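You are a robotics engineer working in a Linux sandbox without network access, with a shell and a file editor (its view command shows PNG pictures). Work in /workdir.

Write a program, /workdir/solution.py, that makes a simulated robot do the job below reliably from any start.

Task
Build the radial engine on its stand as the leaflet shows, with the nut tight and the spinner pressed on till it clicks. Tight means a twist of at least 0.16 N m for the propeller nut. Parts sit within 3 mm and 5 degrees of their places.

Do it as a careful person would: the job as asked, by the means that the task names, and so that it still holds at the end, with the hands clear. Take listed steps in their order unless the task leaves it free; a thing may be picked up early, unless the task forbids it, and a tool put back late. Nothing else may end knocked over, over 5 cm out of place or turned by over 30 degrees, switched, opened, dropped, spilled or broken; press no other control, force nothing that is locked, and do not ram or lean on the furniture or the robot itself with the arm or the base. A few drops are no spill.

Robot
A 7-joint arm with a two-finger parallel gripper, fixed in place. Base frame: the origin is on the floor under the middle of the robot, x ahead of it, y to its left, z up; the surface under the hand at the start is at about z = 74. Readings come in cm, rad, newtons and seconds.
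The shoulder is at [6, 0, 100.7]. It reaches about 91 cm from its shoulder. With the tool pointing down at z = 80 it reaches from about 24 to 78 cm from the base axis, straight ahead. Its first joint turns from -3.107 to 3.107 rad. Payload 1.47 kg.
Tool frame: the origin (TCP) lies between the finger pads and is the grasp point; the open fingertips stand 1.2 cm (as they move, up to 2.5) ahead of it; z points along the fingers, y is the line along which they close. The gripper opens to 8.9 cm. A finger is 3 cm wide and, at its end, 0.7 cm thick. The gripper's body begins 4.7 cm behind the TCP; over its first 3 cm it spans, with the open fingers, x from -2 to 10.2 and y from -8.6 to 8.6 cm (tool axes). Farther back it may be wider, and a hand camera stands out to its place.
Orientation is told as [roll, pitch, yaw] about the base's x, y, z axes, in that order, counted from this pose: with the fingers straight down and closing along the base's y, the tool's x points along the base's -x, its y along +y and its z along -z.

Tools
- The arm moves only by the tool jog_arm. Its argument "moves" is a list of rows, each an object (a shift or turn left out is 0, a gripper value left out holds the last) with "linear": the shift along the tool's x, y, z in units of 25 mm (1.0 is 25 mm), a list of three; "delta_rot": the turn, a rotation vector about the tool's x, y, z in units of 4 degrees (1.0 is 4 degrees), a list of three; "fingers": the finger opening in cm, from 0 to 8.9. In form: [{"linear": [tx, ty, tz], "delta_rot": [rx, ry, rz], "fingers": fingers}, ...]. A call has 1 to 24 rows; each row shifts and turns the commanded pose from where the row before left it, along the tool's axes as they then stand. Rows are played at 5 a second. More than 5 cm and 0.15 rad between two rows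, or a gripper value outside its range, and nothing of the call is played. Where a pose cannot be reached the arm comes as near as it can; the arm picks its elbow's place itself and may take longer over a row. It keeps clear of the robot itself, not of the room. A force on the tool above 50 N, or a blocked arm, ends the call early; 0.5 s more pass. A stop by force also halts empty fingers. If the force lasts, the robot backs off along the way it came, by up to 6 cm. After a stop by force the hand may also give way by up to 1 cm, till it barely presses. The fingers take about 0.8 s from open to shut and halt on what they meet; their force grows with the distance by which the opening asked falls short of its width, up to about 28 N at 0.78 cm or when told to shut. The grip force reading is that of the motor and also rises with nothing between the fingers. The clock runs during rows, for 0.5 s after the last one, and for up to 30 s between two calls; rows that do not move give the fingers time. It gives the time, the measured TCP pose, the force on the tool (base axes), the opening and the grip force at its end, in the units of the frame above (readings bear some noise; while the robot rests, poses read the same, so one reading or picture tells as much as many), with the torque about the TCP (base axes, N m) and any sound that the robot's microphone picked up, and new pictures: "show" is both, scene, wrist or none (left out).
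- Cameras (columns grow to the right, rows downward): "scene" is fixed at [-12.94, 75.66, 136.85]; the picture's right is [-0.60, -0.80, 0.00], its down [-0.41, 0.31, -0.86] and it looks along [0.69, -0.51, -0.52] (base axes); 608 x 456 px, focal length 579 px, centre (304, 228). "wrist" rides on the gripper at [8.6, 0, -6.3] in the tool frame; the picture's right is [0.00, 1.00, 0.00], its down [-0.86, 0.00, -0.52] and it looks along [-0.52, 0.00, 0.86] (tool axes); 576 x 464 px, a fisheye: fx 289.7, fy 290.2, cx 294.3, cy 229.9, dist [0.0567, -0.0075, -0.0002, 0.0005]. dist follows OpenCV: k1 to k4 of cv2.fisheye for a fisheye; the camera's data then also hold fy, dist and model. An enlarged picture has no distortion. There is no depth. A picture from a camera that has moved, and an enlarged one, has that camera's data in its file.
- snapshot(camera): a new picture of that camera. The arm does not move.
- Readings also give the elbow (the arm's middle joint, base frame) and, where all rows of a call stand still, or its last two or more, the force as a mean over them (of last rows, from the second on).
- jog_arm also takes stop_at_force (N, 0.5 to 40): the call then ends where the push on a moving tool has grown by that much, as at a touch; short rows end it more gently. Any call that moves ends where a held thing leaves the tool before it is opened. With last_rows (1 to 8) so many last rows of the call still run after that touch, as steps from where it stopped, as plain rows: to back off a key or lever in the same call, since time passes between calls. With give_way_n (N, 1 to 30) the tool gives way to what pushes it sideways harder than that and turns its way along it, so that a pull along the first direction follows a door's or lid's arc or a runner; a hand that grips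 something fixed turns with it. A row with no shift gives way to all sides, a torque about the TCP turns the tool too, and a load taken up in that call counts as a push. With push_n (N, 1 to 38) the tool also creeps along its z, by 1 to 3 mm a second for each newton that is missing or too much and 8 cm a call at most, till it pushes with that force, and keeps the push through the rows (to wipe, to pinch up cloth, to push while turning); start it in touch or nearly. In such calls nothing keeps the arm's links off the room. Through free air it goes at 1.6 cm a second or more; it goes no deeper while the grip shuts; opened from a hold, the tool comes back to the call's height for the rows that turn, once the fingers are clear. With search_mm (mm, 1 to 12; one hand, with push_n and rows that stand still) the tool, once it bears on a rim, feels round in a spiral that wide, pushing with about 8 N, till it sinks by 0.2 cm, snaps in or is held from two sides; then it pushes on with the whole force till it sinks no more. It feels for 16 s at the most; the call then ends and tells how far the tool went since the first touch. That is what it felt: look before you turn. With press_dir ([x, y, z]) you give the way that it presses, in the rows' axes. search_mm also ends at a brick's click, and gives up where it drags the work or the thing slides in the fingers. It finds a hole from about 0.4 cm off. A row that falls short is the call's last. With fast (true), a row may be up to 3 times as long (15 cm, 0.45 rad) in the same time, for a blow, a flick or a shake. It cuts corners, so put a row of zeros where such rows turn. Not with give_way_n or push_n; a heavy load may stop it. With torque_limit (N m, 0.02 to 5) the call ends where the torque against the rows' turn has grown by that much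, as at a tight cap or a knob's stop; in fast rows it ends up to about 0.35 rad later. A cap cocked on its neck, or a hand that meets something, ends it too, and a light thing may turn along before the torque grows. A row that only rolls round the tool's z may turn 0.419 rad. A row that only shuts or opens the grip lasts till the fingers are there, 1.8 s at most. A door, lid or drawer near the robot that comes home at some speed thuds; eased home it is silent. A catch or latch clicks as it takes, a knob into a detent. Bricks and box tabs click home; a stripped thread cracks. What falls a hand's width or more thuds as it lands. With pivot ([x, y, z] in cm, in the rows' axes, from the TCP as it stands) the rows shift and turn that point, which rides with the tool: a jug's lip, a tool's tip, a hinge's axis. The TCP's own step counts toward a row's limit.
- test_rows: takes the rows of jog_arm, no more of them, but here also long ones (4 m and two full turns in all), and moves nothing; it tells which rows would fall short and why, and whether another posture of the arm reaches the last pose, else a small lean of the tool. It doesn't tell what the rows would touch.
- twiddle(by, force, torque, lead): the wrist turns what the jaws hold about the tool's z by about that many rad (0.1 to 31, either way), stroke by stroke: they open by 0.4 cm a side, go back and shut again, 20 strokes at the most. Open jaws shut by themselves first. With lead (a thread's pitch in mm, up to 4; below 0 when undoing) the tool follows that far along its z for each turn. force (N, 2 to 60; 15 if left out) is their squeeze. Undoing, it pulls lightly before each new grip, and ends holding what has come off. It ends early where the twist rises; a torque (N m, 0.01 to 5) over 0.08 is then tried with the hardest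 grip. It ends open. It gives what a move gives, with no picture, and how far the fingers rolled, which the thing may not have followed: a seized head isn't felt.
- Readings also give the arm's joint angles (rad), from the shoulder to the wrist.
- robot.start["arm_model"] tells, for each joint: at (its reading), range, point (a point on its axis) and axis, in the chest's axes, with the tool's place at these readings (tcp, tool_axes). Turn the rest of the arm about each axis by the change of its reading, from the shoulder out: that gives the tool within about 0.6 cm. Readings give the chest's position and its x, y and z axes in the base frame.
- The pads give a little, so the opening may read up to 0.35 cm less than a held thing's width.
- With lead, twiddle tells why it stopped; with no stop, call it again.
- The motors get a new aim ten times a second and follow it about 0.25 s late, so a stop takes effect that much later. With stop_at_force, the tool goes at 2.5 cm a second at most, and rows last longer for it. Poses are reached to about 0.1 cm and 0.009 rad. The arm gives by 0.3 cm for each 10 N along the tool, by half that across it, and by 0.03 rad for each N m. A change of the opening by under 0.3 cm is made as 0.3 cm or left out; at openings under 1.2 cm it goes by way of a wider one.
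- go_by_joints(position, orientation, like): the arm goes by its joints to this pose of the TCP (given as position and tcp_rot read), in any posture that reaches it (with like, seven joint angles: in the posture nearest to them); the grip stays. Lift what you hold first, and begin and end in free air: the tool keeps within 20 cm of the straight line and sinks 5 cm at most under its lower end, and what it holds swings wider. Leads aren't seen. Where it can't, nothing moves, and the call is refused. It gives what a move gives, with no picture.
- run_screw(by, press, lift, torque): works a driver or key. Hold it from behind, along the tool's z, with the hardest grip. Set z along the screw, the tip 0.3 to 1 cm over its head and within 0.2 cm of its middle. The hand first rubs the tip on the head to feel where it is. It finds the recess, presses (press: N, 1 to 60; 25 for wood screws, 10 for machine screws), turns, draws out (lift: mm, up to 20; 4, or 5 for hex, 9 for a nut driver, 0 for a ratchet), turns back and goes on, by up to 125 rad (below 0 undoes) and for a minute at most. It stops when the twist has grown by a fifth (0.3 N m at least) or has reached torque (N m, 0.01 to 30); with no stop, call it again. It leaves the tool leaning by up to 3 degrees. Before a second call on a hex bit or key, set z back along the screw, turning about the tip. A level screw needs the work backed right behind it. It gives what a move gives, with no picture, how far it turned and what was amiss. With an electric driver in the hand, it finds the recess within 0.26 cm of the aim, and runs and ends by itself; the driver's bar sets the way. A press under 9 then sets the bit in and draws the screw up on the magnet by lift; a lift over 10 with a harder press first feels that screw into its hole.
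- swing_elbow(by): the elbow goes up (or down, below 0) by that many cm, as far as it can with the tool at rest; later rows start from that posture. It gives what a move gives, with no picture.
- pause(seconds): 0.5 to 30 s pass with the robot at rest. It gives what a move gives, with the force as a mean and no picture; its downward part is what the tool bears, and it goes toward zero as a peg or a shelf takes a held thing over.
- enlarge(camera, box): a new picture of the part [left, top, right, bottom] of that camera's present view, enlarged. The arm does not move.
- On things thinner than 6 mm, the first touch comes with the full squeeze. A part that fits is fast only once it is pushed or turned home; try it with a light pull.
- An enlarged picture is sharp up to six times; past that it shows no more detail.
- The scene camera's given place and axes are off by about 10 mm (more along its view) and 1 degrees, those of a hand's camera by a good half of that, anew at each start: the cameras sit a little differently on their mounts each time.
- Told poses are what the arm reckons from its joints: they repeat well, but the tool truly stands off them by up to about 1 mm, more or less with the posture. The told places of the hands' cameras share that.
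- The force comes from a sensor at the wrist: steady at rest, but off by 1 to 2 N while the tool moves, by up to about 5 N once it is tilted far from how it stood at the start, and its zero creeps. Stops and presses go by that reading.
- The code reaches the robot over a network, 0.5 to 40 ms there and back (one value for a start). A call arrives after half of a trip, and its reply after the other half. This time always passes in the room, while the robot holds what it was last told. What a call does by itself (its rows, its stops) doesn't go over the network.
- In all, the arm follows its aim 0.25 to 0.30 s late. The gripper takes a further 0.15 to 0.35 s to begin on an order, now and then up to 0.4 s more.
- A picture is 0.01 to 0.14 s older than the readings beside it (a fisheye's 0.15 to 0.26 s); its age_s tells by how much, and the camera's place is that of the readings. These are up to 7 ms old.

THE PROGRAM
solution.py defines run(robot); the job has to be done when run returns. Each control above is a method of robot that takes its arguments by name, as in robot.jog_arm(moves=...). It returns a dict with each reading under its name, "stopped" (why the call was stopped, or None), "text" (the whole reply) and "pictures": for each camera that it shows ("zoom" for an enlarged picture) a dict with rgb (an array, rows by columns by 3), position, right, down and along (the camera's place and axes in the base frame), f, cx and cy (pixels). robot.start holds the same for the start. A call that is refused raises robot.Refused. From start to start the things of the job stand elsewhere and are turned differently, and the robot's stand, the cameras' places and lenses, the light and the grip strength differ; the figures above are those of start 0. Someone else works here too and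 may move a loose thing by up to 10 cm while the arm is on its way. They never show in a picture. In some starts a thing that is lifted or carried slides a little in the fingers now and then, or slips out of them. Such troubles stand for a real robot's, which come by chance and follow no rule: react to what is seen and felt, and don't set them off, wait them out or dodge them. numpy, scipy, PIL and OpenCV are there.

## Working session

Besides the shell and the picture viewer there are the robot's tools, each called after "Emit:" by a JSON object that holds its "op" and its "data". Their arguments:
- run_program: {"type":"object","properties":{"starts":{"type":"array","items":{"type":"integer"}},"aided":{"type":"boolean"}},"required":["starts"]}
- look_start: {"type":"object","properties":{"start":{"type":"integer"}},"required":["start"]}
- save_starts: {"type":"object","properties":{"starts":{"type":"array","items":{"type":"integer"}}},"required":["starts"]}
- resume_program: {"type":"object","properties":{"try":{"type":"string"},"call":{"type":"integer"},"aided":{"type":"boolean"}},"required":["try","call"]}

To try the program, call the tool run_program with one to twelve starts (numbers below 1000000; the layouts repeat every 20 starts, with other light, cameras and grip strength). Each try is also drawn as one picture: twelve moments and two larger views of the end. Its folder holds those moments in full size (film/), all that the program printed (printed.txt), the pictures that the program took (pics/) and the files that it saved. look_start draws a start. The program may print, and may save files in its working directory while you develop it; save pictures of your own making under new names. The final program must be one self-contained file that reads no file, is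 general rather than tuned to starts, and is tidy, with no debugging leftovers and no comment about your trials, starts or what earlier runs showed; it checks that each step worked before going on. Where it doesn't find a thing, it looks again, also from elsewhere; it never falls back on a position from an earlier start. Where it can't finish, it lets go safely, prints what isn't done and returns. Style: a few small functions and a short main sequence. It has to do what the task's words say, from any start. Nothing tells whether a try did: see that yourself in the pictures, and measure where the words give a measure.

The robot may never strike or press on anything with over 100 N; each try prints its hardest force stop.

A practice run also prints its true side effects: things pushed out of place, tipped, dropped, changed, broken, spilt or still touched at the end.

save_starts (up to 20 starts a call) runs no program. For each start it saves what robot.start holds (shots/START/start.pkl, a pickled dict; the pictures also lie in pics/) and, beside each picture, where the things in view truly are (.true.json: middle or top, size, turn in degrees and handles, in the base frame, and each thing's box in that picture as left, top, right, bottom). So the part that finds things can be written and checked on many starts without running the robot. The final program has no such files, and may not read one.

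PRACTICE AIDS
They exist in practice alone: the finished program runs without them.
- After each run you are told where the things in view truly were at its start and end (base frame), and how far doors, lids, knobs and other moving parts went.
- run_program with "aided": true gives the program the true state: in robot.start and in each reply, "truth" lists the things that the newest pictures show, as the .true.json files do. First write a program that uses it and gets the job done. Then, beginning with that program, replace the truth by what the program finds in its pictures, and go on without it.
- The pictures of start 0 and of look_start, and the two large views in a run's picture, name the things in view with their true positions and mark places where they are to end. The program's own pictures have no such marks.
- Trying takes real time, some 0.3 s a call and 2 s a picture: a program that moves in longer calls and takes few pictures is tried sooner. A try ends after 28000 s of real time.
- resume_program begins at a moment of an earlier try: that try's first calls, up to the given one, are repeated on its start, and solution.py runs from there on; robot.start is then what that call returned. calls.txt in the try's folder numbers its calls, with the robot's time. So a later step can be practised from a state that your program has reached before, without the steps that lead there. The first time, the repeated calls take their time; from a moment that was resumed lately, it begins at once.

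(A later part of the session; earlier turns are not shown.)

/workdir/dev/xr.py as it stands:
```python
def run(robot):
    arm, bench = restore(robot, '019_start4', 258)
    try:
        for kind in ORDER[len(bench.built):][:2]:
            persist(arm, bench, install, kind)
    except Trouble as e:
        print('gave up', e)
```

```bash
cd /workdir && cat src/c_vision.py src/d_arm.py
```

```text
# ---------------------------------------------------------------- pictures

class View:
    """A picture and its camera. mount corrects the told place of the camera."""

    def __init__(self, picture, mount=np.eye(4)):
        self.picture, self.rgb = picture, picture["rgb"]
        axes = Rotation.from_matrix(np.transpose([picture[k] for k in ("right", "down", "along")]))
        self.told = frame(picture["position"], axes.as_rotvec())
        self.pose = self.told @ mount
        self.focal = np.array([picture["f"], picture.get("fy", picture["f"])])
        self.centre = np.array([picture["cx"], picture["cy"]]) - 0.5
        self.fisheye = picture.get("model") == "fisheye"
        self.log = cv2.GaussianBlur(np.log(self.rgb.astype(np.float32) + 25), (0, 0), 0.8)

    @property
    def eye(self):
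        return self.pose[:3, 3]

    def project(self, points, pose=None):
        local = apply(inv(self.pose if pose is None else pose), points)
        if not self.fisheye:
            return local[..., :2] / np.maximum(local[..., 2:], 1e-3) * self.focal + self.centre
        angle = np.arctan2(norm(local[..., :2], axis=-1, keepdims=True), local[..., 2:])
        bent = angle * np.polyval([*self.picture["dist"][::-1], 1], angle ** 2)
        return unit(local[..., :2]) * bent * self.focal + self.centre

    def rays(self, pixels):
        flat = (np.asarray(pixels, float) - self.centre) / self.focal
        if self.fisheye:
            flat = cv2.fisheye.undistortPoints(flat[None], np.eye(3), np.asarray(self.picture["dist"]))[0]
        return unit(np.c_[flat, np.ones(len(flat))]) @ self.pose[:3, :3].T

    def shows(self, pixels, border=3):
        height, width = self.rgb.shape[:2]
        return ((pixels > border) & (pixels < [width - border, height - border])).all(-1)

    def scale(self, point):
        """Pixels per cm at point."""
        return self.focal[0] / apply(inv(self.pose), point)[2]

    def outline(self, points, directions):
        """Pixels and unit normals of edge points."""
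        pixels = self.project(points)
        return pixels, unit(self.project(points + 0.01 * directions) - pixels)[:, ::-1] * [-1, 1]

    def nearest_edges(self, pixels, normals, reach):
        """How far along each normal the picture has an edge, and how clear it is (0 to 1)."""
        steps = np.arange(-int(2 * reach) - 3, int(2 * reach) + 4)
        sideways = normals[:, None, ::-1] * [1, -1] * np.array([-2, 0, 2])[:, None]
        grid = pixels[:, None, None] + normals[:, None, None] * steps[:, None, None] + sideways[:, None]
        profile = sample(self.log, grid.reshape(len(pixels), -1, 2)).reshape(len(pixels), -1, 3, 3).mean(2)
        slope = norm(profile[:, 2:] - profile[:, :-2], axis=2)
        left, middle, right, steps = slope[:, :-2], slope[:, 1:-1], slope[:, 2:], steps[2:-2]
        peak = (middle >= left) & (middle > right)
        best = (peak * middle / (middle + 0.12) * np.exp(-0.5 * (steps / reach) ** 2)).argmax(1)
        left, middle, right, peak = (a[np.arange(len(best)), best] for a in (left, middle, right, peak))
        fraction = np.clip(0.5 * (left - right) / np.minimum(left - 2 * middle + right, -1e-6), -0.5, 0.5)
        return steps[best] + fraction, peak * middle ** 2 / (middle ** 2 + 0.06 ** 2)


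def sample(image, pixels):
    pixels = pixels.astype(np.float32)
    return cv2.remap(image, pixels[..., 0], pixels[..., 1], cv2.INTER_LINEAR, borderMode=cv2.BORDER_REPLICATE)


def moved(pose, change, axes, centre):
    """pose, shifted and turned about centre (in its own axes) by six numbers in the given axes."""
    pivot = frame(apply(pose, centre))
    return pivot @ frame(axes @ change[:3], axes @ change[3:]) @ inv(pivot) @ pose


def refine(view, shape, guess, spread, axes=np.eye(3), screens=(), reach=0.2):
    """Fits a shape's edges to a picture, starting within about reach of the truth.

    spread says how far the pose may differ from the guess, along and about the axes.
    Returns the pose and the share of the edges that were found (0 to 1).
    """
    change, quality = np.zeros(6), 0.0
    scale = view.scale(apply(guess, shape.middle))
    finest = max(1.2, 0.02 * scale)

    def pose(change):
        return moved(guess, change, axes, shape.middle)

    for count, width in enumerate(np.r_[np.geomspace(max(reach * scale, finest), finest, 9), finest, finest]):
        if count % 4 == 0:
            points, directions = shape.edges(pose(change), view.eye, screens)
            inside = view.shows(view.project(apply(pose(change), points)))
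            points, directions = points[inside], directions[inside]
            if len(points) < 20:
                return guess, 0.0
        pixels, normals = view.outline(apply(pose(change), points), directions @ pose(change)[:3, :3].T)
        offsets, clear = view.nearest_edges(pixels, normals, width)
        slopes = np.array([((view.project(apply(pose(change + d), points)) - pixels) * normals).sum(1) / 1e-4
                           for d in np.eye(6) * 1e-4])
        weights = clear / (1 + (1.5 * offsets / width) ** 2) / width ** 2
        prior = 1 / np.square(np.maximum(spread, 1e-5))
        change += np.linalg.solve(slopes * weights @ slopes.T + np.diag(prior),
                                  slopes * weights @ offsets - prior * change)
        quality = np.mean(clear * np.exp(-0.5 * (offsets / max(1.2, 0.03 * scale)) ** 2))
    return pose(change), quality


def slide(view, shape, guesses, radius, plane=(0, 0, 1), screens=(), keep=3):
    """Slides each guess over the picture by up to radius; returns the best fits, moved within plane."""
    shrink = min(1.0, 14 / view.scale(guesses[0][:3, 3]))
    small = cv2.resize(view.log, None, fx=shrink, fy=shrink, interpolation=cv2.INTER_AREA)
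    dx, dy = (cv2.Sobel(small, cv2.CV_32F, *order) / 4 for order in ((1, 0), (0, 1)))
    strength = np.sqrt((dx ** 2 + dy ** 2).sum(2))
    span = int(radius * shrink * view.scale(guesses[0][:3, 3])) + 1
    maps = []
    for angle in np.arange(8) * PI / 8:
        along = norm(dx * np.cos(angle) + dy * np.sin(angle), axis=2)
        response = ((along / (strength + 1e-6)) ** 4 - 0.25) * strength / (strength + 0.12)
        maps.append(np.pad(cv2.GaussianBlur(response, (0, 0), 0.7), span))
    windows = np.lib.stride_tricks.sliding_window_view(np.array(maps), (2 * span + 1,) * 2, axis=(1, 2))
    fits = []
    for guess in guesses:
        points, directions = shape.edges(guess, view.eye, screens)
        pixels, normals = view.outline(apply(guess, points), directions @ guess[:3, :3].T)
        inside = view.shows(pixels, 1 / shrink + 1)
        if inside.sum() < 20:
            continue
        column, row = ((pixels[inside] + 0.5) * shrink).astype(int).T
        score = windows[np.round(heading(normals[inside].T) * 8 / PI).astype(int) % 8, row, column].mean(0)
        step = (np.array(np.unravel_index(score.argmax(), score.shape))[::-1] - span) / shrink
        middle = apply(guess, shape.middle)
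        ray = view.rays([view.project(middle) + step])[0]
        place = view.eye + ray * ((middle - view.eye) @ plane) / (ray @ plane)
        fits.append((score.max(), frame(place - middle) @ guess))
    return [pose for _, pose in sorted(fits, key=lambda fit: -fit[0])[:keep]]


def best_fit(view, shape, guesses, radius, spread, axes=np.eye(3), screens=()):
    """The best pose near any of the guesses, and its quality. Guesses slide square to the axes' z."""
    fits = [(guesses[0], 0.0)]
    for span in (radius, 0.6):
        starts = slide(view, shape, guesses, span, axes[:, 2], screens)
        fits += [refine(view, shape, start, spread, axes, screens, reach=0.12) for start in starts]
        fits.sort(key=lambda fit: -fit[1])
        guesses = [fits[0][0]]
    return fits[0]


def calibrate(views, stands):
    """The camera's true seat on the hand and the stand's pose that agree with the stand in all views."""
    marks = np.vstack([Turned.circle(3.3, POST_TOP, 3), Turned.circle(5.5, 1.8, 6), [[0, 0, SHAFT_TOP]] * 8])
    seen = [view.project(apply(stand, marks)) for view, stand in zip(views, stands)]

    def stand(x):
        return frame((x[0], x[1], TABLE + x[2]), (0, 0, x[3]))

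    def errors(x):
        mount = frame(x[4:7], x[7:])
        misses = [view.project(apply(stand(x), marks), view.told @ mount) - pixels
                  for view, pixels in zip(views, seen)]
        return np.r_[np.ravel(misses) / 3, x[2] / 0.1, x[4:7] / 0.5, x[7:] / 0.01]

    fit = least_squares(errors, np.r_[stands[0][:2, 3], 0, heading(stands[0][:, 0]), np.zeros(6)], loss="soft_l1")
    return frame(fit.x[4:7], fit.x[7:]), stand(fit.x), 3 * np.sqrt(np.mean(fit.fun[:-7] ** 2))


# ---------------------------------------------------------------- the map of the table

def tones(ratio):
    """Lightness and two hues from colours relative to the table top."""
    mix = np.array([[0.33, 0.34, 0.33], [1.0, -1.0, 0.0], [0.5, 0.5, -1.0]])
    return ((ratio - 1) @ mix.T).astype(np.float32)


def grid(pose, xs, ys):
    return apply(pose, np.stack(np.meshgrid(xs, ys, 0, indexing="ij"), -1)[:, :, 0])


def stitch(views, places, screens, treat):
    """The treated views, laid over the places; each place is taken from the steepest view of it."""
    total, weights = 0, 1e-30
    for view in views:
        pixels = view.project(places)
        usable = view.shows(pixels) & (pixels[..., 1] < view.centre[1] + 40)
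        usable &= norm(pixels - view.centre, axis=-1) < 300
        for screen in screens:
            usable &= ~screen.hides(places, view.eye)
        slant = norm(places[..., :2] - view.eye[:2], axis=-1) / (view.eye[2] - TABLE)
        weight = (usable * np.exp(-6 * slant ** 2))[..., None]
        total, weights = total + weight * treat(sample(view.rgb, pixels)), weights + weight
    return (total / weights).astype(np.float32)


def find_front(views):
    """The table's front edge, as a pose whose x points onto the table."""
    middle = np.mean([view.eye for view in views], 0)
    places = grid(shift(middle[0], middle[1], TABLE), *[np.arange(-60, 60, 0.4)] * 2)
    light = np.log(stitch(views, places, [], lambda image: image).mean(2) + 1)
    slopes = np.stack(np.gradient(np.where(light > 0, light, np.nan)), -1)
    steep = norm(slopes, axis=-1) > 0.04
    points, brighter, best = places[steep][:, :2], unit(slopes[steep]), (0, None)
    for yaw in heading(middle) + np.arange(-1.4, 1.4, 0.005):
        inward = np.array([np.cos(yaw), np.sin(yaw)])
        counts, depths = np.histogram(points[brighter @ inward > 0.9] @ inward, np.arange(0, middle[:2] @ inward, 0.4))
        counts = counts[1:] + counts[:-1]
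        if len(counts) and counts.max() > best[0]:
            best = counts.max(), turn(z=yaw) @ shift(depths[counts.argmax() + 1], np.cross([*inward, 0], middle)[2], TABLE)
    return best[1] if best[0] > 100 else None


class TableMap:
    """The table from above, without what the screens hide."""
    CELL = 0.2

    def __init__(self, views, front, screens=()):
        self.front = front
        self.places = grid(front @ shift(z=1), np.arange(0.6, 62, self.CELL), np.arange(-70, 70, self.CELL))
        self.tones = stitch(views, self.places, screens, self.against_table)
        self.open = norm(self.places[..., :2] - SHOULDER[:2], axis=-1) < 92

    @staticmethod
    def against_table(image):
        coarse = cv2.resize(image, None, fx=0.25, fy=0.25, interpolation=cv2.INTER_AREA)
        return tones((image + 8.0) / (cv2.resize(cv2.medianBlur(coarse, 29), image.shape[1::-1]) + 8.0))

    def likeness(self, shape, pose):
        """For each cell, how much it looks like the shape lying there in that pose (up to 1)."""
        points = apply(pose, shape.skin)
        order = np.argsort(points[:, 2])
        cells = np.round(points[order, :2] / self.CELL).astype(int)
        half = np.abs(cells).max() + 6
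        template, window = np.zeros((2 * half + 1,) * 2 + (3,), np.float32), np.zeros((2 * half + 1,) * 2, np.float32)
        template[tuple((cells + half).T)], window[tuple((cells + half).T)] = tones(shape.colours[order]), 1
        template = cv2.GaussianBlur(template, (0, 0), 0.8)
        window = cv2.dilate(window, cv2.getStructuringElement(cv2.MORPH_ELLIPSE, (11, 11)))
        common = cv2.filter2D(self.tones[..., 0], -1, template[..., 0], borderType=cv2.BORDER_CONSTANT)
        for k in (1, 2):
            common += cv2.filter2D(self.tones[..., k], -1, template[..., k], borderType=cv2.BORDER_CONSTANT)
        energy = cv2.filter2D((self.tones ** 2).sum(2), -1, window, borderType=cv2.BORDER_CONSTANT)
        return 2 * common / (energy + (template ** 2).sum())

    def bores(self):
        """For each cell, how much darker it is than all round it."""
        light = cv2.GaussianBlur(self.tones[..., 0], (0, 0), 0.8)
        ring = cv2.circle(np.zeros((9, 9), np.uint8), (4, 4), 4, 1)
        return 4 * (cv2.erode(light, ring) - light)

    def wipe(self, points, margin=1.0):
        """Takes a known thing off the map."""
        near = (norm(self.places - points.mean(0), axis=-1) < 25)
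        near[near] = cKDTree(points[:, :2]).query(self.places[near][:, :2])[0] < margin
        self.tones[near], self.open[near] = 0, False

    def find(self, shape, period=0, count=1, avoid=()):
        """The likeliest (likeness, pose) of a shape that looks the same after each period of turn."""
        yaws = np.arange(0, period, 0.7 / shape.box.high[0]) if period else [0.0]
        scores = np.array([self.bores() if shape.pale else self.likeness(shape, turn(z=yaw)) for yaw in yaws])
        best, found = scores.max(0), []
        for place in avoid:
            best[norm(self.places[..., :2] - place[:2], axis=-1) < 2] = 0
        for _ in range(count):
            cell = np.unravel_index((best * self.open).argmax(), best.shape)
            yaw = heading(self.front[:, 0]) + yaws[scores[:, *cell].argmax()]
            if best[cell] > 0.55:
                found.append((best[cell], shift(*self.places[cell][:2], TABLE) @ turn(z=yaw)))
                self.wipe(apply(found[-1][1], shape.cloud))
        return found


def raised_points(views):
    """Points well above the table, from features that two views share."""
    sift, matcher, found = cv2.SIFT_create(), cv2.BFMatcher(), [np.zeros((0, 3))]
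    features = []
    for view in views:
        grey = cv2.resize(cv2.cvtColor(view.rgb, cv2.COLOR_RGB2GRAY), None, fx=2, fy=2, interpolation=cv2.INTER_CUBIC)
        keys, codes = sift.detectAndCompute(cv2.normalize(grey, None, 0, 255, cv2.NORM_MINMAX), None)
        if len(keys) > 10:
            features.append((view.eye, view.rays([np.divide(key.pt, 2) - 0.25 for key in keys]), codes))
    for (eye, rays, codes), (eye2, rays2, codes2) in combinations(features, 2):
        pairs = [(a.queryIdx, a.trainIdx) for a, b in matcher.knnMatch(codes, codes2, k=2)
                 if a.distance < 0.75 * b.distance]
        if not pairs:
            continue
        one, two = rays[[a for a, _ in pairs]], rays2[[b for _, b in pairs]]
        cross = np.cross(one, two)
        depth = (np.cross(eye2 - eye, two) * cross).sum(1) / np.maximum((cross ** 2).sum(1), 1e-9)
        points = eye + one * depth[:, None]
        good = (np.abs(unit(cross) @ (eye2 - eye)) < 0.5) & (norm(cross, axis=1) > 0.12) & (depth > 15)
        found.append(points[good & (points[:, 2] > TABLE + 2) & (points[:, 2] < TABLE + 32)])
    return np.vstack(found)


def find_leaflet(views):
    """The leaflet as a block that leans away from the views, or None."""
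    points = raised_points(views) - [0, 0, TABLE]
    outward = heading(np.mean([view.eye for view in views], 0))
    best, pose = [], None
    for yaw in outward + np.arange(-1.4, 1.4, 0.01):
        board = turn(z=yaw) @ turn(y=LEAFLET_LEAN)
        local = apply(inv(board), points)
        near = np.abs(local[:, :1] - local[:, 0]) < 0.5
        if near.any() and near.sum(1).max() > len(best):
            best, pose = local[near[near.sum(1).argmax()]], board
    if len(best) < 30:
        return None
    best = best[np.abs(best[:, 1] - np.median(best[:, 1])) < 30]
    depth, ends = np.median(best[:, 0]), np.sort(best[:, 1])[[2, -3]]
    slack = max(0.0, 40 - np.ptp(ends)) / 2
    pose = shift(z=TABLE) @ pose @ shift(depth, ends.mean(), depth * np.tan(LEAFLET_LEAN))
    return Block(np.subtract(LEAFLET.low, (0, slack, 0)), np.add(LEAFLET.high, (0, slack, 0)), pose=pose)


# ---------------------------------------------------------------- the arm

UPRIGHT = turn(x=PI)
OPEN, PAD, PALM = 8.9, 1.55, 4.75


def fingertip(width):
    """How far the fingertips stand ahead of the TCP."""
    return np.sqrt(5.9 ** 2 - (width / 2 - 0.75) ** 2) - 3.38


def fingers(width):
    tip, y = fingertip(width), width / 2
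    finger = [Block((-PAD, y, tip - 4.1), (PAD, y + 0.75, tip)), Block((-0.9, y, tip - 5.3), (0.9, y + 1.5, tip - 0.8)),
              Block((-1.3, y, tip - 7), (1.3, y + 3.3, tip - 4.8)),
              Block((-1.3, 4, tip - 10), (1.3, 5.5 + 0.8 * y, tip - 6.2))]
    return finger + [block.at(turn(z=PI)) for block in finger]


BODY = [Block((-2.9, -5.3, -8), (2.9, 5.3, -PALM)), Block((-3.8, -5.3, -18), (3.8, 5.3, -8)),
        Block((-5.8, -1.9, -12.5), (0, 1.9, -8.4)), Block((7.3, -2.2, -11), (11.5, 2.2, -5.8)),
        Block((0, -1.5, -16), (10, 1.5, -9)), Block((-7, -7, -33), (7, 7, -18))]


def posture(pose):
    """Bearing and radius from the shoulder, height, spin of the wrist, and the tool's lean about its x and y."""
    upright = frame(turn=unit(np.cross(pose[:3, 2], UPRIGHT[:3, 2])) * tilt_between(pose, UPRIGHT)) @ pose
    way = pose[:3, 3] - SHOULDER
    return np.r_[heading(way), norm(way[:2]), pose[2, 3], wrap(heading(way) - heading(upright[:, 0])),
                 turn_between(upright, pose)[:2]]


def posed(bearing, radius, z, spin, roll=0.0, pitch=0.0):
    place = shift(*SHOULDER[:2], z) @ turn(z=bearing) @ shift(radius)
    return place @ turn(z=-spin) @ UPRIGHT @ turn(roll, pitch)


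def in_reach(pose, limit=63.0):
    flange = apply(pose, (0, 0, -24.7)) - SHOULDER
    stretch = norm(flange - 7.6 * unit(flange - (flange @ pose[:3, 2]) * pose[:3, 2]))
    _, radius, _, spin, *_ = posture(pose)
    return stretch < (limit if abs(spin) < 2.6 else 58.0) and radius > 22


class Arm:
    """Keeps the pose last asked for (aim) and the pose last read (pose)."""

    def __init__(self, robot):
        self.robot, self.mount = robot, np.eye(4)
        self.note(robot.start)
        self.lens = View(robot.start["pictures"]["wrist"])
        self.camera = inv(self.pose) @ self.lens.told

    def note(self, reply):
        self.reply, self.width, self.joints = reply, reply["grip_width"], reply["joint angles"]
        self.pose = frame(reply["position"], Rotation.from_euler("xyz", reply["tcp_rot"]).as_rotvec()) @ turn(y=PI)
        self.aim = self.pose

    def call(self, control, **arguments):
        try:
            return getattr(self.robot, control)(**arguments)
        except self.robot.Refused as refusal:
            raise Trouble(f"{control} was refused: {refusal}") from None

    def act(self, control, **arguments):
        """Uses a control; returns why it stopped early, if it did."""
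        self.note(self.call(control, **arguments))
        return self.reply["stopped"]

    def jog(self, path, **options):
        rows = [{"linear": (apply(inv(a), b[:3, 3]) / 2.5).tolist(),
                 "delta_rot": (np.degrees(turn_between(a, b)) / 4).tolist()} for a, b in chain(self.aim, *path)]
        for first in range(0, len(rows), 24):
            if self.act("jog_arm", moves=rows[first:first + 24], **options):
                break
        return self.reply["stopped"]

    def move(self, *poses, step=3.0):
        """Goes straight from pose to pose through free air."""
        goal = poses[-1]
        stopped = self.jog([pose for a, b in chain(self.aim, *poses) for pose in between(a, b, step, 0.14)] + [goal])
        if stopped or distance(self.pose, goal) > 1 or norm(turn_between(self.pose, goal)) > 0.06:
            raise Trouble(stopped or "the arm fell short")
        self.aim = frame((goal - self.pose)[:3, 3] / 2) @ self.pose @ frame(turn=turn_between(self.pose, goal) / 2)

    def feel(self, pose, force=5.0, step=0.3, **options):
        """Goes gently towards pose; tells whether it got there without a touch."""
        return not self.jog(between(self.aim, pose, step, 0.02), stop_at_force=force, **options)

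    def grip(self, width):
        self.act("jog_arm", moves=[{"fingers": float(np.clip(width, 0, OPEN))}])

    def holds(self):
        return self.width > 0.8 and self.reply["finger_force"] > 8

    def look(self, centre=None, radius=None):
        """A picture from the wrist at rest: all of its view, or enlarged round centre."""
        self.act("pause", seconds=1.0)
        if centre is None:
            return View(self.call("snapshot", camera="wrist")["pictures"]["wrist"], self.mount)
        ball = centre + radius * np.r_[np.eye(3), -np.eye(3)] @ (self.pose @ self.camera)[:3, :3].T
        pixels = np.clip(self.lens.project(ball, self.pose @ self.camera @ self.mount), 0, self.lens.rgb.shape[1::-1])
        box = np.r_[pixels.min(0), pixels.max(0)].tolist()
        return View(self.call("enlarge", camera="wrist", box=box)["pictures"]["zoom"], self.mount)

    def looking_at(self, point, span, yaw, pitch=0.0):
        """The tool pose that has point in the middle of the picture, span from the camera."""
        return frame(point) @ turn(z=yaw) @ UPRIGHT @ turn(y=pitch) @ frame(-apply(self.camera, (0, 0, span)))
```

```bash
cd /workdir && cat src/e_plan.py
```

```text
# ---------------------------------------------------------------- planning

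@dataclass(eq=False)
class Part:
    kind: Kind
    pose: np.ndarray
    grasp: "Grasp" = None

    def cloud(self):
        return apply(self.pose, self.kind.shape.cloud)

    def load(self):
        """The room that the part takes up while it is held, in the tool's axes."""
        return [self.kind.shape.box.at(inv(self.grasp.tool))]


class Bench:
    """What is known of the table and of the things on it."""

    def __init__(self, bearing):
        self.bearing, self.front, self.leaflet, self.stand = bearing, None, None, None
        self.loose, self.built, self.mistakes = [], [], []
        self.held, self.sweeps = None, 0

    def obstacles(self, without=None):
        clouds = [part.cloud() for part in self.loose + self.built if part is not without]
        if self.leaflet is not None:
            clouds.append(self.leaflet.points(1.5))
        if self.stand is not None:
            clouds.append(apply(self.stand, STAND.cloud))
        return np.vstack(clouds + [np.zeros((1, 3))])

    def seats(self, kind, grasp):
        """The poses in which a part that is held so may end."""
        seat = self.stand @ shift(z=kind.seat)
        sides = [seat @ turn(z=k * SLOT_ANGLE) for k in range(7)]
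        if kind is EXHAUST:
            return [side @ shift(0.08) @ turn(z=-heading(grasp.tool[:, 3])) for side in sides]
        if kind is CYLINDER:
            slots = [side @ shift(SLOT_RADIUS) for side in sides]
            return [slot for slot in slots if all(distance(slot, part.pose) > 2 for part in self.built)]
        if kind is PROPELLER:
            return [seat @ turn(z=heading(self.front[:, 1]) - heading(seat[:, 0]) + half) for half in (0, PI)]
        return [seat @ yaw for yaw in ALL_ROUND]


def gap(pose, blocks, points):
    """The least distance of the blocks, which ride on pose, from the points."""
    local = apply(inv(pose), points[norm(points - apply(pose, (0, 0, -10)), axis=1) < 28])
    return min(block.gap(local) for block in blocks) if len(local) else np.inf


def is_free(pose, blocks, points, margin):
    lowest = min(apply(pose, block.corners())[:, 2].min() for block in blocks)
    return lowest > TABLE + margin / 8 - 0.1 and gap(pose, blocks, points) > margin


def route(arm, goal, points, load):
    """Poses from the arm's aim to goal, round the shoulder and as low as the things in the way allow."""
    start, end = posture(arm.aim), posture(goal)
    start[3] = arm.joints[6] + wrap(start[3] - arm.joints[6])
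    if abs(start[3] + wrap(end[3] - start[3])) < PI + 0.1:
        end[3] = start[3] + wrap(end[3] - start[3])
    count = int(np.abs((end - start) / [0.035, 2, np.inf, 0.12, 0.1, 0.1]).max()) + 2
    shares = np.linspace(0, 1, count)
    steps, blocks = start + shares[:, None] * (end - start), BODY + fingers(arm.width) + load
    steps[:, 1] -= np.sin(PI * shares) * max(0, min(start[1], end[1]) - 60) * min(1, count / 15)
    steps[1:-1, 2] = min(start[2], end[2]) if load else steps[1:-1, 2]
    for step in steps[1:-1]:
        while not is_free(posed(*step), blocks, points, 1.5):
            step[2] += 1
    steps[:, 2] = (steps[:, 2] - 2.5 * np.abs(np.arange(count) - np.arange(count)[:, None])).max(1)
    return [posed(*step) for step in steps] + [goal]


def travel(arm, bench, goal):
    arm.move(*route(arm, goal, bench.obstacles(), bench.held.load() if bench.held else []), step=4.5)


@dataclass
class Grasp:
    """The tool's pose in the axes of a part, and the width between the fingers there."""
    tool: np.ndarray
    width: float
    room: float = 0.8

    @property
    def opening(self):
        return min(OPEN, self.width + 2 * self.room)


def mounting_grasps(kind):
    """From straight above; at the exhaust ring the hand leans outward, to keep clear of the crankcase."""
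    if kind is not EXHAUST:
        return [pitched(grip, kind.tips, kind.width, 0.0) for grip in kind.grips]
    return [Grasp(grip @ shift(z=0.7) @ turn(x=-0.2 * unit(grip[:2, 3]) @ grip[:2, 1]) @ UPRIGHT
                  @ shift(z=0.25 - fingertip(kind.width)), kind.width, 0.5) for grip in kind.grips]


def pitched(grip, tips, width, pitch):
    """A grasp with the hand pitched about its closing line and the fingers' lowest edge at the height tips."""
    behind = np.copysign(min(PAD * np.cos(pitch), 0.25 / max(np.tan(abs(pitch)), 1e-6)), pitch)
    corner = shift(np.copysign(PAD, pitch), 0, -fingertip(width))
    return Grasp(grip @ shift(-behind, 0, tips) @ UPRIGHT @ turn(y=pitch) @ corner, width)


def can_take(pose, grasp, points, margin=0.4, stretch=63.0):
    blocks, tool = BODY + fingers(grasp.opening), pose @ grasp.tool
    return (in_reach(tool, stretch) and in_reach(shift(z=4) @ tool, stretch)
            and all(is_free(tool @ shift(z=-back), blocks, points, margin) for back in (0, 2, 4.5, 8)))


def effort(arm, tool):
    """Favours poses near the wrist's present spin and far from its stops."""
    spin = posture(tool)[3]
    return abs(spin - posture(arm.aim)[3]) + 2 * max(0, abs(spin) - 1.5)


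def plan_mount(arm, part, points):
    """The easiest grasp in which the part can go straight on to the stand, or None."""
    grasps = sorted(mounting_grasps(part.kind), key=lambda grasp: effort(arm, part.pose @ grasp.tool))
    return next((grasp for margin in (1.2, 0.4) for grasp in grasps if can_take(part.pose, grasp, points, margin)), None)


def plan_fetch(arm, part, points):
    """The least pitched grasp that gets at the part, at the last with the arm stretched and a short hold; or None."""
    kind = part.kind
    grips = sorted([(grip, kind.width) for grip in kind.grips] + list(kind.spare),
                   key=lambda grip: effort(arm, part.pose @ grip[0] @ UPRIGHT))
    points = np.vstack([points, part.cloud()])
    for (stretch, short), pitch in product(((63, 0), (64.4, 0), (64.4, 0.4), (64.7, 0.8)),
                                           (0.0, 0.2, -0.2, 0.4, -0.4, 0.55, 0.7, 0.85, 1.0)):
        for (grip, width), room in product(grips, (0.8, 3.0)):
            grasp = Grasp(pitched(grip @ shift(-short), kind.tips, width, pitch).tool, width, room)
            if can_take(part.pose, grasp, points, 0.4, stretch):
                return grasp
    return None


def plan_set_down(bench, part, grasp):
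    """A free place near the part where it can be put down in this grasp and then taken to be mounted."""
    points = bench.obstacles(part)
    places = grid(bench.front, np.arange(7, 40, 2.5), np.arange(-50, 50, 2.5)).reshape(-1, 3)
    places = places[np.abs(norm(places[:, :2] - SHOULDER[:2], axis=1) - 50) < 13]
    places = places[cKDTree(points[:, :2]).query(places[:, :2])[0] > 4.5]
    places = places[np.argsort(norm(places - part.pose[:3, 3], axis=1))]
    for place, spin in product(places, (0, 0.8, -0.8, 1.6, -1.6)):
        swing = heading(place - SHOULDER) - heading(part.pose[:3, 3] - SHOULDER) + spin
        pose = frame(place) @ turn(z=heading(part.pose[:, 0]) + swing)
        if (gap(pose, [part.kind.shape.box], points) > 2.5 and apply(inv(bench.front) @ pose, part.kind.shape.cloud)[:, 0].min() > 3
                and can_take(pose, grasp, points, 1.0)
                and any(can_take(pose, other, points, 1.2) for other in mounting_grasps(part.kind))):
            return pose
    raise Trouble(f"no free place for the {part.kind.name}")


def plan_seat(arm, bench, kind, grasp):
    """Where the held part is to end, and how far over that the hand has to let it go to clear the shaft."""
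    points, blocks = bench.obstacles(), BODY + fingers(grasp.width + 0.5)
    seats = sorted(bench.seats(kind, grasp), key=lambda seat: effort(arm, seat @ grasp.tool))
    for drop, seat in product(np.arange(0, 2, 0.15), seats):
        tool = shift(z=drop) @ seat @ grasp.tool
        if in_reach(tool) and gap(tool, blocks[:len(BODY)], points) > 0.25:
            return seat, drop
    raise Trouble(f"the hand cannot get at the place of the {kind.name}")
```

```bash
cd /workdir && cat src/f_job.py dev/debug.py dev/build.sh dev/resume.sh
```

```text
# ---------------------------------------------------------------- looking

def withdraw(arm, bench):
    """Takes the hand above the leaflet's height, and the elbow over the line from the shoulder to it."""
    bearing, spin = posture(arm.aim)[0], np.copysign(PI / 2, arm.joints[6])
    goal = posed(bearing, 54, TABLE + 34, spin)
    travel(arm, bench, goal)
    if abs(arm.joints[0] - bearing) > 0.3:
        angles = Rotation.from_matrix((goal @ turn(y=PI))[:3, :3]).as_euler("xyz")
        with suppress(Trouble):
            arm.act("go_by_joints", position=goal[:3, 3].tolist(), orientation=angles.tolist(),
                    like=[bearing, 0.2, 0, 1.5, 0, 1.4, spin])


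def sweep(arm, bench):
    """Pictures along an arc over the table; another arc each time."""
    withdraw(arm, bench)
    bearing, _, _, spin, *_ = posture(arm.aim)
    radius, bench.sweeps, views = (54, 50, 57)[bench.sweeps % 3], bench.sweeps + 1, []
    for offset in np.arange(-2.5, 3) * (0.36 if bearing < bench.bearing else -0.36):
        eye = posed(bench.bearing + offset, radius, TABLE + 39, spin, 0, 0.25)
        travel(arm, bench, eye @ frame(-arm.camera[:3, 3]))
        views.append(arm.look())
    return views


def find_parts(bench, views):
    table = TableMap(views, bench.front, [bench.leaflet])
    foot = bench.leaflet.points(0.5)
    table.wipe(foot[foot[:, 2] < TABLE + 3], 1.2)
    table.wipe(apply(bench.stand, STAND.cloud), 1.5)
    for part in bench.built:
        table.wipe(part.cloud(), 1.5)
    bench.loose = []
    for kind in PLAINEST_FIRST:
        count = ORDER[len(bench.built):].count(kind)
        avoid = [part.pose[:3, 3] for part in bench.mistakes if part.kind is kind]
        if count:
            bench.loose += [Part(kind, pose) for _, pose in table.find(kind.shape, kind.period, count, avoid)]


def measure_stand(arm, bench):
    """Finds the stand exactly, and with it how the camera truly sits on the hand."""
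    centre, side, pictures = apply(bench.stand, (0, 0, 5)), np.sign(posture(arm.aim)[3]), []
    for spin, pitch in ((2.3, -0.3), (1.4, 0.35), (0, 0.2), (-1.4, -0.05), (-2.3, 0.35)):
        pose = arm.looking_at(centre, 24, heading(centre - SHOULDER) - side * spin, pitch)
        if in_reach(pose) and is_free(pose, BODY + fingers(OPEN), bench.obstacles(), 1.0):
            travel(arm, bench, pose)
            pictures.append(arm.look(centre, 9).picture)

    def fit_all(guesses):
        views = [View(picture, arm.mount) for picture in pictures]
        fits = [(view, *best_fit(view, STAND, guesses, 2.5, (1, 1, 1, 0.02, 0.02, 0.1))) for view in views]
        fits = sorted((fit for fit in fits if fit[2] > 0.4), key=lambda fit: -fit[2])
        if len(fits) < 3:
            raise Trouble("the stand was not seen well")
        return [fit[:2] for rank, fit in enumerate(fits) if rank < 3 or fit[2] > 0.8 * fits[0][2]]

    stand = fit_all([bench.stand @ turn(z=yaw) for yaw in np.arange(0, SLOT_ANGLE, 0.09)])[0][1]
    for _ in range(2):
        arm.mount, stand, error = calibrate(*zip(*fit_all([stand])))
    if error > 2:
        raise Trouble("the views of the stand disagree")
    bench.stand = stand


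def get_to_know(arm, bench):
    views = sweep(arm, bench)
    bench.front, bench.leaflet = find_front(views), find_leaflet(views)
    if bench.front is None or bench.leaflet is None:
        raise Trouble("the table or the leaflet was not found")
    stands = TableMap(views, bench.front, [bench.leaflet]).find(STAND)
    if not stands:
        raise Trouble("the stand was not found")
    bench.stand = stands[0][1]
    measure_stand(arm, bench)
    views = [View(view.picture, arm.mount) for view in views]
    bench.front, bench.leaflet = find_front(views), find_leaflet(views)
    find_parts(bench, views)


def screens(arm):
    return [block.at(arm.pose) for block in fingers(arm.width)]


def look_at(arm, shape, pose, margin):
    return arm.look(apply(pose, shape.middle), min(shape.box.high[0], 7) + margin)


def measure_loose(arm, bench, part):
    """Puts the pose of a part that lies on the table right."""
    shape, period = part.kind.shape, part.kind.period
    view = look_at(arm, shape, part.pose, 2.5)
    yaws = np.linspace(-1.8, 1.8, 13) / shape.box.high[0] if period else [0]
    pose, quality = best_fit(view, shape, [part.pose @ turn(z=yaw) for yaw in yaws], 2.0,
                             (0.5, 0.5, 0, 0, 0, 0.2 * bool(period)), screens=screens(arm))
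    if quality < 0.3:
        bench.mistakes.append(part)
        raise Trouble(f"no {part.kind.name} where it was expected")
    part.pose = pose


def measure_held(arm, part):
    """Puts the grasp right: the part may have slid or swung between the pads."""
    kind, guess = part.kind, arm.pose @ inv(part.grasp.tool)
    pads = arm.pose @ shift(z=fingertip(arm.width) - 1)
    guesses = [pads @ turn(y=swing) @ inv(pads) @ guess for swing in np.linspace(-0.6, 0.6, 25)]
    pose, quality = best_fit(look_at(arm, kind.shape, guess, 1.5), kind.shape, guesses, 1.2,
                             (0.3, 0.1, 0.3, 0.01, 0.15, 0.03 * bool(kind.period)), arm.pose[:3, :3], screens(arm))
    if quality < 0.35 or not arm.holds():
        raise Trouble(f"the {kind.name} is not in the hand as it should be")
    part.grasp = Grasp(inv(pose) @ arm.pose, part.grasp.width)


def measure_placed(arm, kind, guess):
    """The pose of a part that has been let go on the stand."""
    pose, quality = best_fit(look_at(arm, kind.shape, guess, 1.5), kind.shape, [guess], 0.8,
                             (0.2, 0.2, 0.2, 0.03, 0.03, 0.03 * bool(kind.period)), screens=screens(arm))
    if quality < 0.35:
        raise Trouble(f"the {kind.name} is not to be seen in its place")
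    return pose


# ---------------------------------------------------------------- handling

LIFT = 4.2
THREAD_PITCH_MM, TWIST = 1.25, 0.25


def approach(arm, bench, part):
    """Comes over the part and measures it; returns a grasp, and whether it serves for mounting."""
    for attempt in range(4):
        points = bench.obstacles(part)
        grasp = plan_mount(arm, part, points)
        direct, grasp = grasp is not None, grasp or plan_fetch(arm, part, points)
        if grasp is None:
            break
        hover = part.pose @ grasp.tool @ shift(z=-8)
        if attempt and distance(hover, arm.aim) < 2.5 and norm(turn_between(hover, arm.aim)) < 0.3:
            arm.move(hover)
            return grasp, direct
        travel(arm, bench, hover)
        arm.grip(OPEN)
        measure_loose(arm, bench, part)
    raise Trouble(f"the hand cannot get at the {part.kind.name}")


def take(arm, bench, part, grasp):
    tool = part.pose @ grasp.tool
    arm.grip(grasp.opening)
    arm.move(tool @ shift(z=-4.5), step=2)
    if not arm.feel(tool, 6, 0.45):
        raise Trouble(f"the fingers met something on the way to the {part.kind.name}")
    arm.grip(0)
    if abs(arm.width - grasp.width + 0.15) > 0.4:
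        raise Trouble(f"the {part.kind.name} was missed")
    bench.loose.remove(part)
    bench.held, part.grasp = part, grasp
    arm.move(shift(z=1) @ tool, shift(z=LIFT) @ tool, step=1)


def let_go(arm, bench, room):
    """Opens the fingers by room on each side and draws them off."""
    arm.grip(arm.width + 2 * room)
    bench.held = None
    arm.move(arm.aim @ shift(z=-3), step=1)


def set_down(arm, bench, part, place):
    tool = place @ part.grasp.tool
    travel(arm, bench, shift(z=LIFT) @ tool)
    arm.feel(shift(z=-0.1) @ tool, 4)
    if arm.pose[2, 3] > tool[2, 3] + 1 or not arm.holds():
        raise Trouble(f"the {part.kind.name} could not be put down")
    let_go(arm, bench, 0.8)
    part.pose = place
    bench.loose.append(part)
    arm.move(tool @ shift(z=-8))


def pick(arm, bench, kind):
    """Takes a part of that kind in a grasp for mounting, if need be by way of a better place on the table."""
    parts = [part for part in bench.loose if part.kind is kind]
    if not parts:
        raise Trouble(f"no {kind.name} in sight")
    part = min(parts, key=lambda part: distance(part.pose, bench.stand))
    for _ in range(3):
        grasp, direct = approach(arm, bench, part)
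        place = None if direct else plan_set_down(bench, part, grasp)
        take(arm, bench, part, grasp)
        if direct:
            return part
        set_down(arm, bench, part, place)
    raise Trouble(f"the {kind.name} cannot be taken from above")


def height(arm, part):
    """How far the held part is above part.pose."""
    return (arm.pose @ inv(part.grasp.tool))[2, 3] - part.pose[2, 3]


def sink(arm, part, goal, step=0.15, aside=(0, 0)):
    """Lowers the held part to the height goal, giving way sideways where it rubs; tells whether it got there."""
    options, stalls = {}, 0
    while stalls < 3:
        before = height(arm, part)
        if before < goal + 0.12 or arm.feel(shift(*aside, goal - before) @ arm.aim, 5.5, step, **options):
            return True
        if not arm.holds():
            raise Trouble(f"the {part.kind.name} slipped out")
        options, aside, stalls = {"give_way_n": 1}, (0, 0), stalls + (before - height(arm, part) < 0.03)
    return height(arm, part) < goal + 0.3


def enter(arm, bench, part, rim, depth, aside=(0, 0)):
    """Brings the held part over its place and by depth past the height rim, where it meets the shaft or the slot."""
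    def over(height, nudge=(0, 0)):
        return shift(*np.add(aside, nudge), height) @ part.pose @ part.grasp.tool

    travel(arm, bench, over(rim + 1.3))
    for nudge in [(0, 0)] * 2 + [(0.15 * np.cos(a), 0.15 * np.sin(a)) for a in np.arange(6) * 2.4]:
        measure_held(arm, part)
        arm.move(over(rim + 0.7, nudge))
        arm.move(over(rim + 0.3, nudge))
        if click_on(arm, part) if part.kind is SPINNER else sink(arm, part, rim - depth):
            return
        arm.move(shift(z=rim + 0.5 - height(arm, part)) @ arm.aim, over(rim + 1.3), step=0.5)
    raise Trouble(f"the {part.kind.name} does not go in")


def click_on(arm, part):
    """Presses the spinner on; tells whether it clicked and went home."""
    arm.feel(shift(z=-height(arm, part)) @ arm.aim, 4, 0.15)
    for force in (15, 20, 26):
        arm.jog([arm.aim] * 8, push_n=force)
        if "heard:" in arm.reply["text"]:
            return height(arm, part) < 0.3
    return False


def tighten(arm, bench, part):
    """Screws the nut down until it bears with the twist."""
    for _ in range(8):
        stopped = arm.act("twiddle", by=14, lead=THREAD_PITCH_MM, torque=TWIST)
        bench.held = None
        above = measure_placed(arm, NUT, shift(z=height(arm, part)) @ part.pose)[2, 3] - part.pose[2, 3]
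        if stopped and "torque asked" in stopped and above < 0.2:
            return
        tool = shift(z=above) @ part.pose @ mounting_grasps(NUT)[0].tool
        tool = posed(*posture(tool)[:3], 0.5)
        arm.move(shift(z=0.6) @ tool)
        arm.move(tool)
        part.grasp = Grasp(inv(shift(z=above) @ part.pose) @ tool, NUT.width)
    raise Trouble("the nut does not get tight")


def mount(arm, bench, part):
    """Puts the held part in its place and draws the hand off."""
    kind = part.kind
    part.pose, drop = plan_seat(arm, bench, kind, part.grasp)
    rim = (POST_TOP if kind is CYLINDER else SHAFT_TOP) - kind.seat
    outward = -2 * (part.pose @ part.grasp.tool)[:2, 2] * (kind is EXHAUST)
    enter(arm, bench, part, rim, 0.9, outward)
    if kind is NUT:
        arm.feel(part.pose @ part.grasp.tool, 5, 0.15)
        tighten(arm, bench, part)
    elif kind is not SPINNER:
        if not (sink(arm, part, drop + 2, 0.5) and sink(arm, part, drop + 0.4, 0.3, -outward)):
            raise Trouble(f"the {kind.name} sticks")
        sink(arm, part, drop - 0.1)
    let_go(arm, bench, 0.25)
    arm.move(shift(z=5 if kind is CYLINDER else max(3, TABLE + SHAFT_TOP + 4 - arm.aim[2, 3])) @ arm.aim)
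    arm.grip(OPEN)


def install(arm, bench, kind):
    if abs(arm.joints[0] - posture(arm.aim)[0]) > 0.8:
        withdraw(arm, bench)
    part = pick(arm, bench, kind)
    mount(arm, bench, part)
    pose = measure_placed(arm, kind, part.pose)
    if distance(pose, part.pose) > 0.3 or norm(turn_between(pose, part.pose)) > 0.085:
        raise Trouble(f"the {kind.name} does not sit right")
    bench.built.append(part)


def clear_hand(arm, bench):
    """Puts down what the hand holds, and gets the hand into free air."""
    part = bench.held
    if part is None or not arm.holds():
        let_go(arm, bench, 0.4)
        arm.move(shift(z=6) @ arm.aim)
        return
    if distance(arm.pose, bench.stand @ shift(z=10)) < 14:
        arm.feel(shift(z=max(0, TABLE + SHAFT_TOP + 4 - arm.pose[2, 3])) @ arm.aim, 15)
    now = arm.pose @ inv(part.grasp.tool)
    part.pose = shift(*now[:2, 3], TABLE) @ turn(z=heading(now[:, 0]))
    set_down(arm, bench, part, plan_set_down(bench, part, part.grasp))


def persist(arm, bench, step, *arguments):
    """Does a step; after trouble it empties the hand, takes stock anew and tries again."""
    for attempt in range(6):
        try:
            if attempt:
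                clear_hand(arm, bench)
            if attempt and step is install:
                find_parts(bench, sweep(arm, bench))
            return step(arm, bench, *arguments)
        except Trouble as trouble:
            print(f"Trouble: {trouble}")
    raise Trouble("too many tries")


def run(robot):
    arm = Arm(robot)
    scene = View(robot.start["pictures"]["scene"])
    sight = scene.pose[:3, 2]
    bench = Bench(heading(scene.eye + sight * (TABLE - scene.eye[2]) / sight[2] - SHOULDER))
    try:
        persist(arm, bench, get_to_know)
        for kind in ORDER:
            persist(arm, bench, install, kind)
        print("The engine is built.")
    except Trouble:
        print("Not mounted:", ", ".join(kind.name for kind in ORDER[len(bench.built):]))
    with suppress(Trouble):
        if bench.held:
            clear_hand(arm, bench)
    with suppress(Trouble):
        withdraw(arm, bench)


# ---- debug hooks
import pickle, time as _time
np.set_printoptions(suppress=True, linewidth=220, precision=2)
_S = dict(n=0, arm=None, truth=None, bench=None)
_NAMES = {'cylinder': 'engine cylinder', 'propeller': 'two-blade propeller'}
_log = open('log.txt', 'w')
def _p(*a):
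    arm = _S['arm']
    print(f"[{_S['n']} t{arm.reply['clock'] if arm and hasattr(arm, 'reply') else 0:.0f}]", *a, file=_log, flush=True)
class _Robot:
    def __init__(s, robot): s.r = robot; s.start = robot.start; s.Refused = robot.Refused; _S['truth'] = robot.start.get('truth')
    def __getattr__(s, name):
        f = getattr(s.r, name)
        def g(**k):
            r = f(**k); _S['n'] += 1
            if r.get('pictures'): _S['truth'] = r.get('truth'); _S['pic'] = _S['n']; _S['npic'] = _S.get('npic', 0) + 1
            if name == 'go_by_joints' or name == 'enlarge': _S['seen'] = {}
            if name == 'snapshot': _S.setdefault('seen', {}).update({(t['name'], *np.round(t['centre'])): t for t in r.get('truth') or []})
            if r.get('stopped') and 'as much as was asked' not in r['stopped']: _p('  STOP', name, r['stopped'][:160], r.get('position'), 'F', r.get('force'))
            extra = [l for l in r['text'].split('\n') if l.split(':')[0] not in ('clock', 'position', 'tcp_rot', 'force', 'moment', 'grip_width', 'finger_force', 'joint angles', 'elbow', 'chest position', 'chest axes', 'mean force') and not l.startswith('joints allow') and l != r.get('stopped')]
            if extra and not r.get('pictures') and name != 'pause' and not all(e.startswith('mean') for e in extra): _p('  TEXT', name, ' | '.join(extra)[:400])
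            return r
        return g
_init = Arm.__init__
def _i(self, robot): _S['arm'] = self; _init(self, _Robot(robot))
Arm.__init__ = _i
def _truth(shape, pose):
    kind = [k for k in ORDER if k.shape is shape]
    if not kind or not _S['truth']: return ''
    c = apply(pose, shape.middle)
    T = [t for t in _S['truth'] if t['name'] == _NAMES.get(kind[0].name, kind[0].name)]
    if not T: return 'no truth'
    t = min(T, key=lambda t: norm(c - t['centre']))
    return f"err {c - t['centre']} yaw {np.degrees(wrap(heading(pose[:, 0]) - np.radians(t['yaw']), kind[0].period)) if kind[0].period else 0:.1f} truetilt {t.get('tilt')}"
_best = best_fit
def best_fit(view, shape, guesses, radius, spread, axes=np.eye(3), screens=()):
    pose, q = _best(view, shape, guesses, radius, spread, axes, screens)
    g = guesses[len(guesses) // 2]
    name = ([k.name for k in ORDER if k.shape is shape] + ['stand'])[0]
    _p(f"  fit {name} q={q:.2f} d={axes.T @ (apply(pose, shape.middle) - apply(g, shape.middle))} r(deg)={np.degrees(axes.T @ g[:3, :3] @ turn_between(g, pose))}", _truth(shape, pose))
    pickle.dump(dict(pic=_S['pic'], npic=_S['npic'], mount=_S['arm'].mount, name=name, guesses=guesses, radius=radius, spread=spread, axes=axes, tool=_S['arm'].pose, width=_S['arm'].width, pose=pose, q=q, truth=_S['truth']), open('fits.pkl', 'ab'))
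    return pose, q
def _trace(name, show=lambda r, *a: ''):
    f = globals().get(name)
    if f is None: return
    def g(*a, **k):
        t = _time.process_time()
        try: r = f(*a, **k)
        except Trouble as e:
            if not hasattr(e, 'told'):
                e.told = 1; _p(name, 'TROUBLE', e, _st())
            raise
        _p(name, f'({_time.process_time() - t:.1f}s)', show(r, *a)); return r
    globals()[name] = g
def _st():
    a = _S['arm']; return f"post {posture(a.pose)} w {a.width} q {np.array(a.reply['joint angles'])} F {a.reply['force']}"
_trace('calibrate', lambda r, *a: f"mount {r[0][:3, 3]} {turn_between(np.eye(4), r[0]) * 1000} stand {r[1][:3, 3]} {np.degrees(heading(r[1][:, 0])):.2f} err {r[2]:.2f}")
def _fp(r, bench, *a):
    _p('  TRUTH', ' '.join(f"{t['name'][-9:]}{t['centre']}/{t.get('tilt')}" for t in _S.get('seen', {}).values()))
    _S['bench'] = bench; pickle.dump(dict(front=bench.front, stand=bench.stand, mount=_S['arm'].mount, leaflet=(bench.leaflet.low, bench.leaflet.high, bench.leaflet.pose), loose=[(p.kind.name, p.pose) for p in bench.loose]), open('bench.pkl', 'ab'))
    return ' '.join(f"{p.kind.name[:11]}{p.pose[:2, 3].round(1)}" for p in bench.loose)
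_trace('find_parts', _fp)
_trace('take', lambda r, *a: a[2].kind.name + ' ' + _st())
_trace('set_down', lambda r, *a: _st())
_trace('clear_hand', lambda r, *a: _st())
_trace('withdraw', lambda r, *a: _st())
_trace('sink', lambda r, *a: f'{r} goal {a[2]:.2f} h {height(a[0], a[1]):.2f}')
_trace('tighten')
_trace('click_on', lambda r, *a: f'{r} h {height(a[0], a[1]):.2f}')
_trace('plan_seat', lambda r, *a: f'drop {r[1]:.2f}')
_trace('enter', lambda r, *a: _st())
_trace('install', lambda r, *a: '=====' + a[2].name)

_feel = Arm.feel
def _f(self, pose, *a, **k):
    r = _feel(self, pose, *a, **k)
    if VERBOSE or not r: _p('    feel', r, 'left', self.pose[:3, 3] - pose[:3, 3], 'F', self.reply['force'], 'M', self.reply['moment'])
    return r
Arm.feel = _f
VERBOSE = False
def _dump(bench, arm):
    return dict(n=_S['n'], bearing=bench.bearing, front=bench.front, stand=bench.stand, mount=arm.mount, leaflet=(bench.leaflet.low, bench.leaflet.high, bench.leaflet.pose), loose=[(p.kind.name, p.pose) for p in bench.loose], built=[(p.kind.name, p.pose) for p in bench.built], start=arm.robot.start['pictures']['wrist'], camera=arm.camera)
_inst = install
def install(arm, bench, kind):
    pickle.dump(_dump(bench, arm), open('points.pkl', 'ab')); _p('CHECKPOINT', kind.name)
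    return _inst(arm, bench, kind)
def restore(robot, run, n):
    import glob
    with open(glob.glob(f'/workdir/runs/{run}*')[0] + '/points.pkl', 'rb') as f:
        while (d := pickle.load(f))['n'] != n: pass
    robot.start['pictures'] = {'wrist': d['start']}
    arm = Arm(robot); arm.mount, arm.camera = d['mount'], d['camera']; _S['n'] = n
    K = {k.name: k for k in ORDER}
    bench = Bench(d['bearing']); bench.front, bench.stand = d['front'], d['stand']; bench.leaflet = Block(*d['leaflet'][:2], pose=d['leaflet'][2])
    bench.loose = [Part(K[a], b) for a, b in d['loose']]; bench.built = [Part(K[a], b) for a, b in d['built']]
    return arm, bench
#!/bin/bash
# build.sh [extra files]: joins the sources into solution.py
cd /workdir; cat src/[a-z]_*.py "$@" > solution.py; cat src/[a-z]_*.py > dev/sol.py
#!/bin/bash
# resume.sh RUN CALL [COUNT]: builds a solution that goes on from a checkpoint
cat > /workdir/dev/xr.py <<EOT
def run(robot):
    arm, bench = restore(robot, '$1', $2)
    try:
        for kind in ORDER[len(bench.built):][:${3:-99}]:
            persist(arm, bench, install, kind)
    except Trouble as e:
        print('gave up', e)
EOT
bash /workdir/dev/build.sh dev/debug.py dev/xr.py
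```

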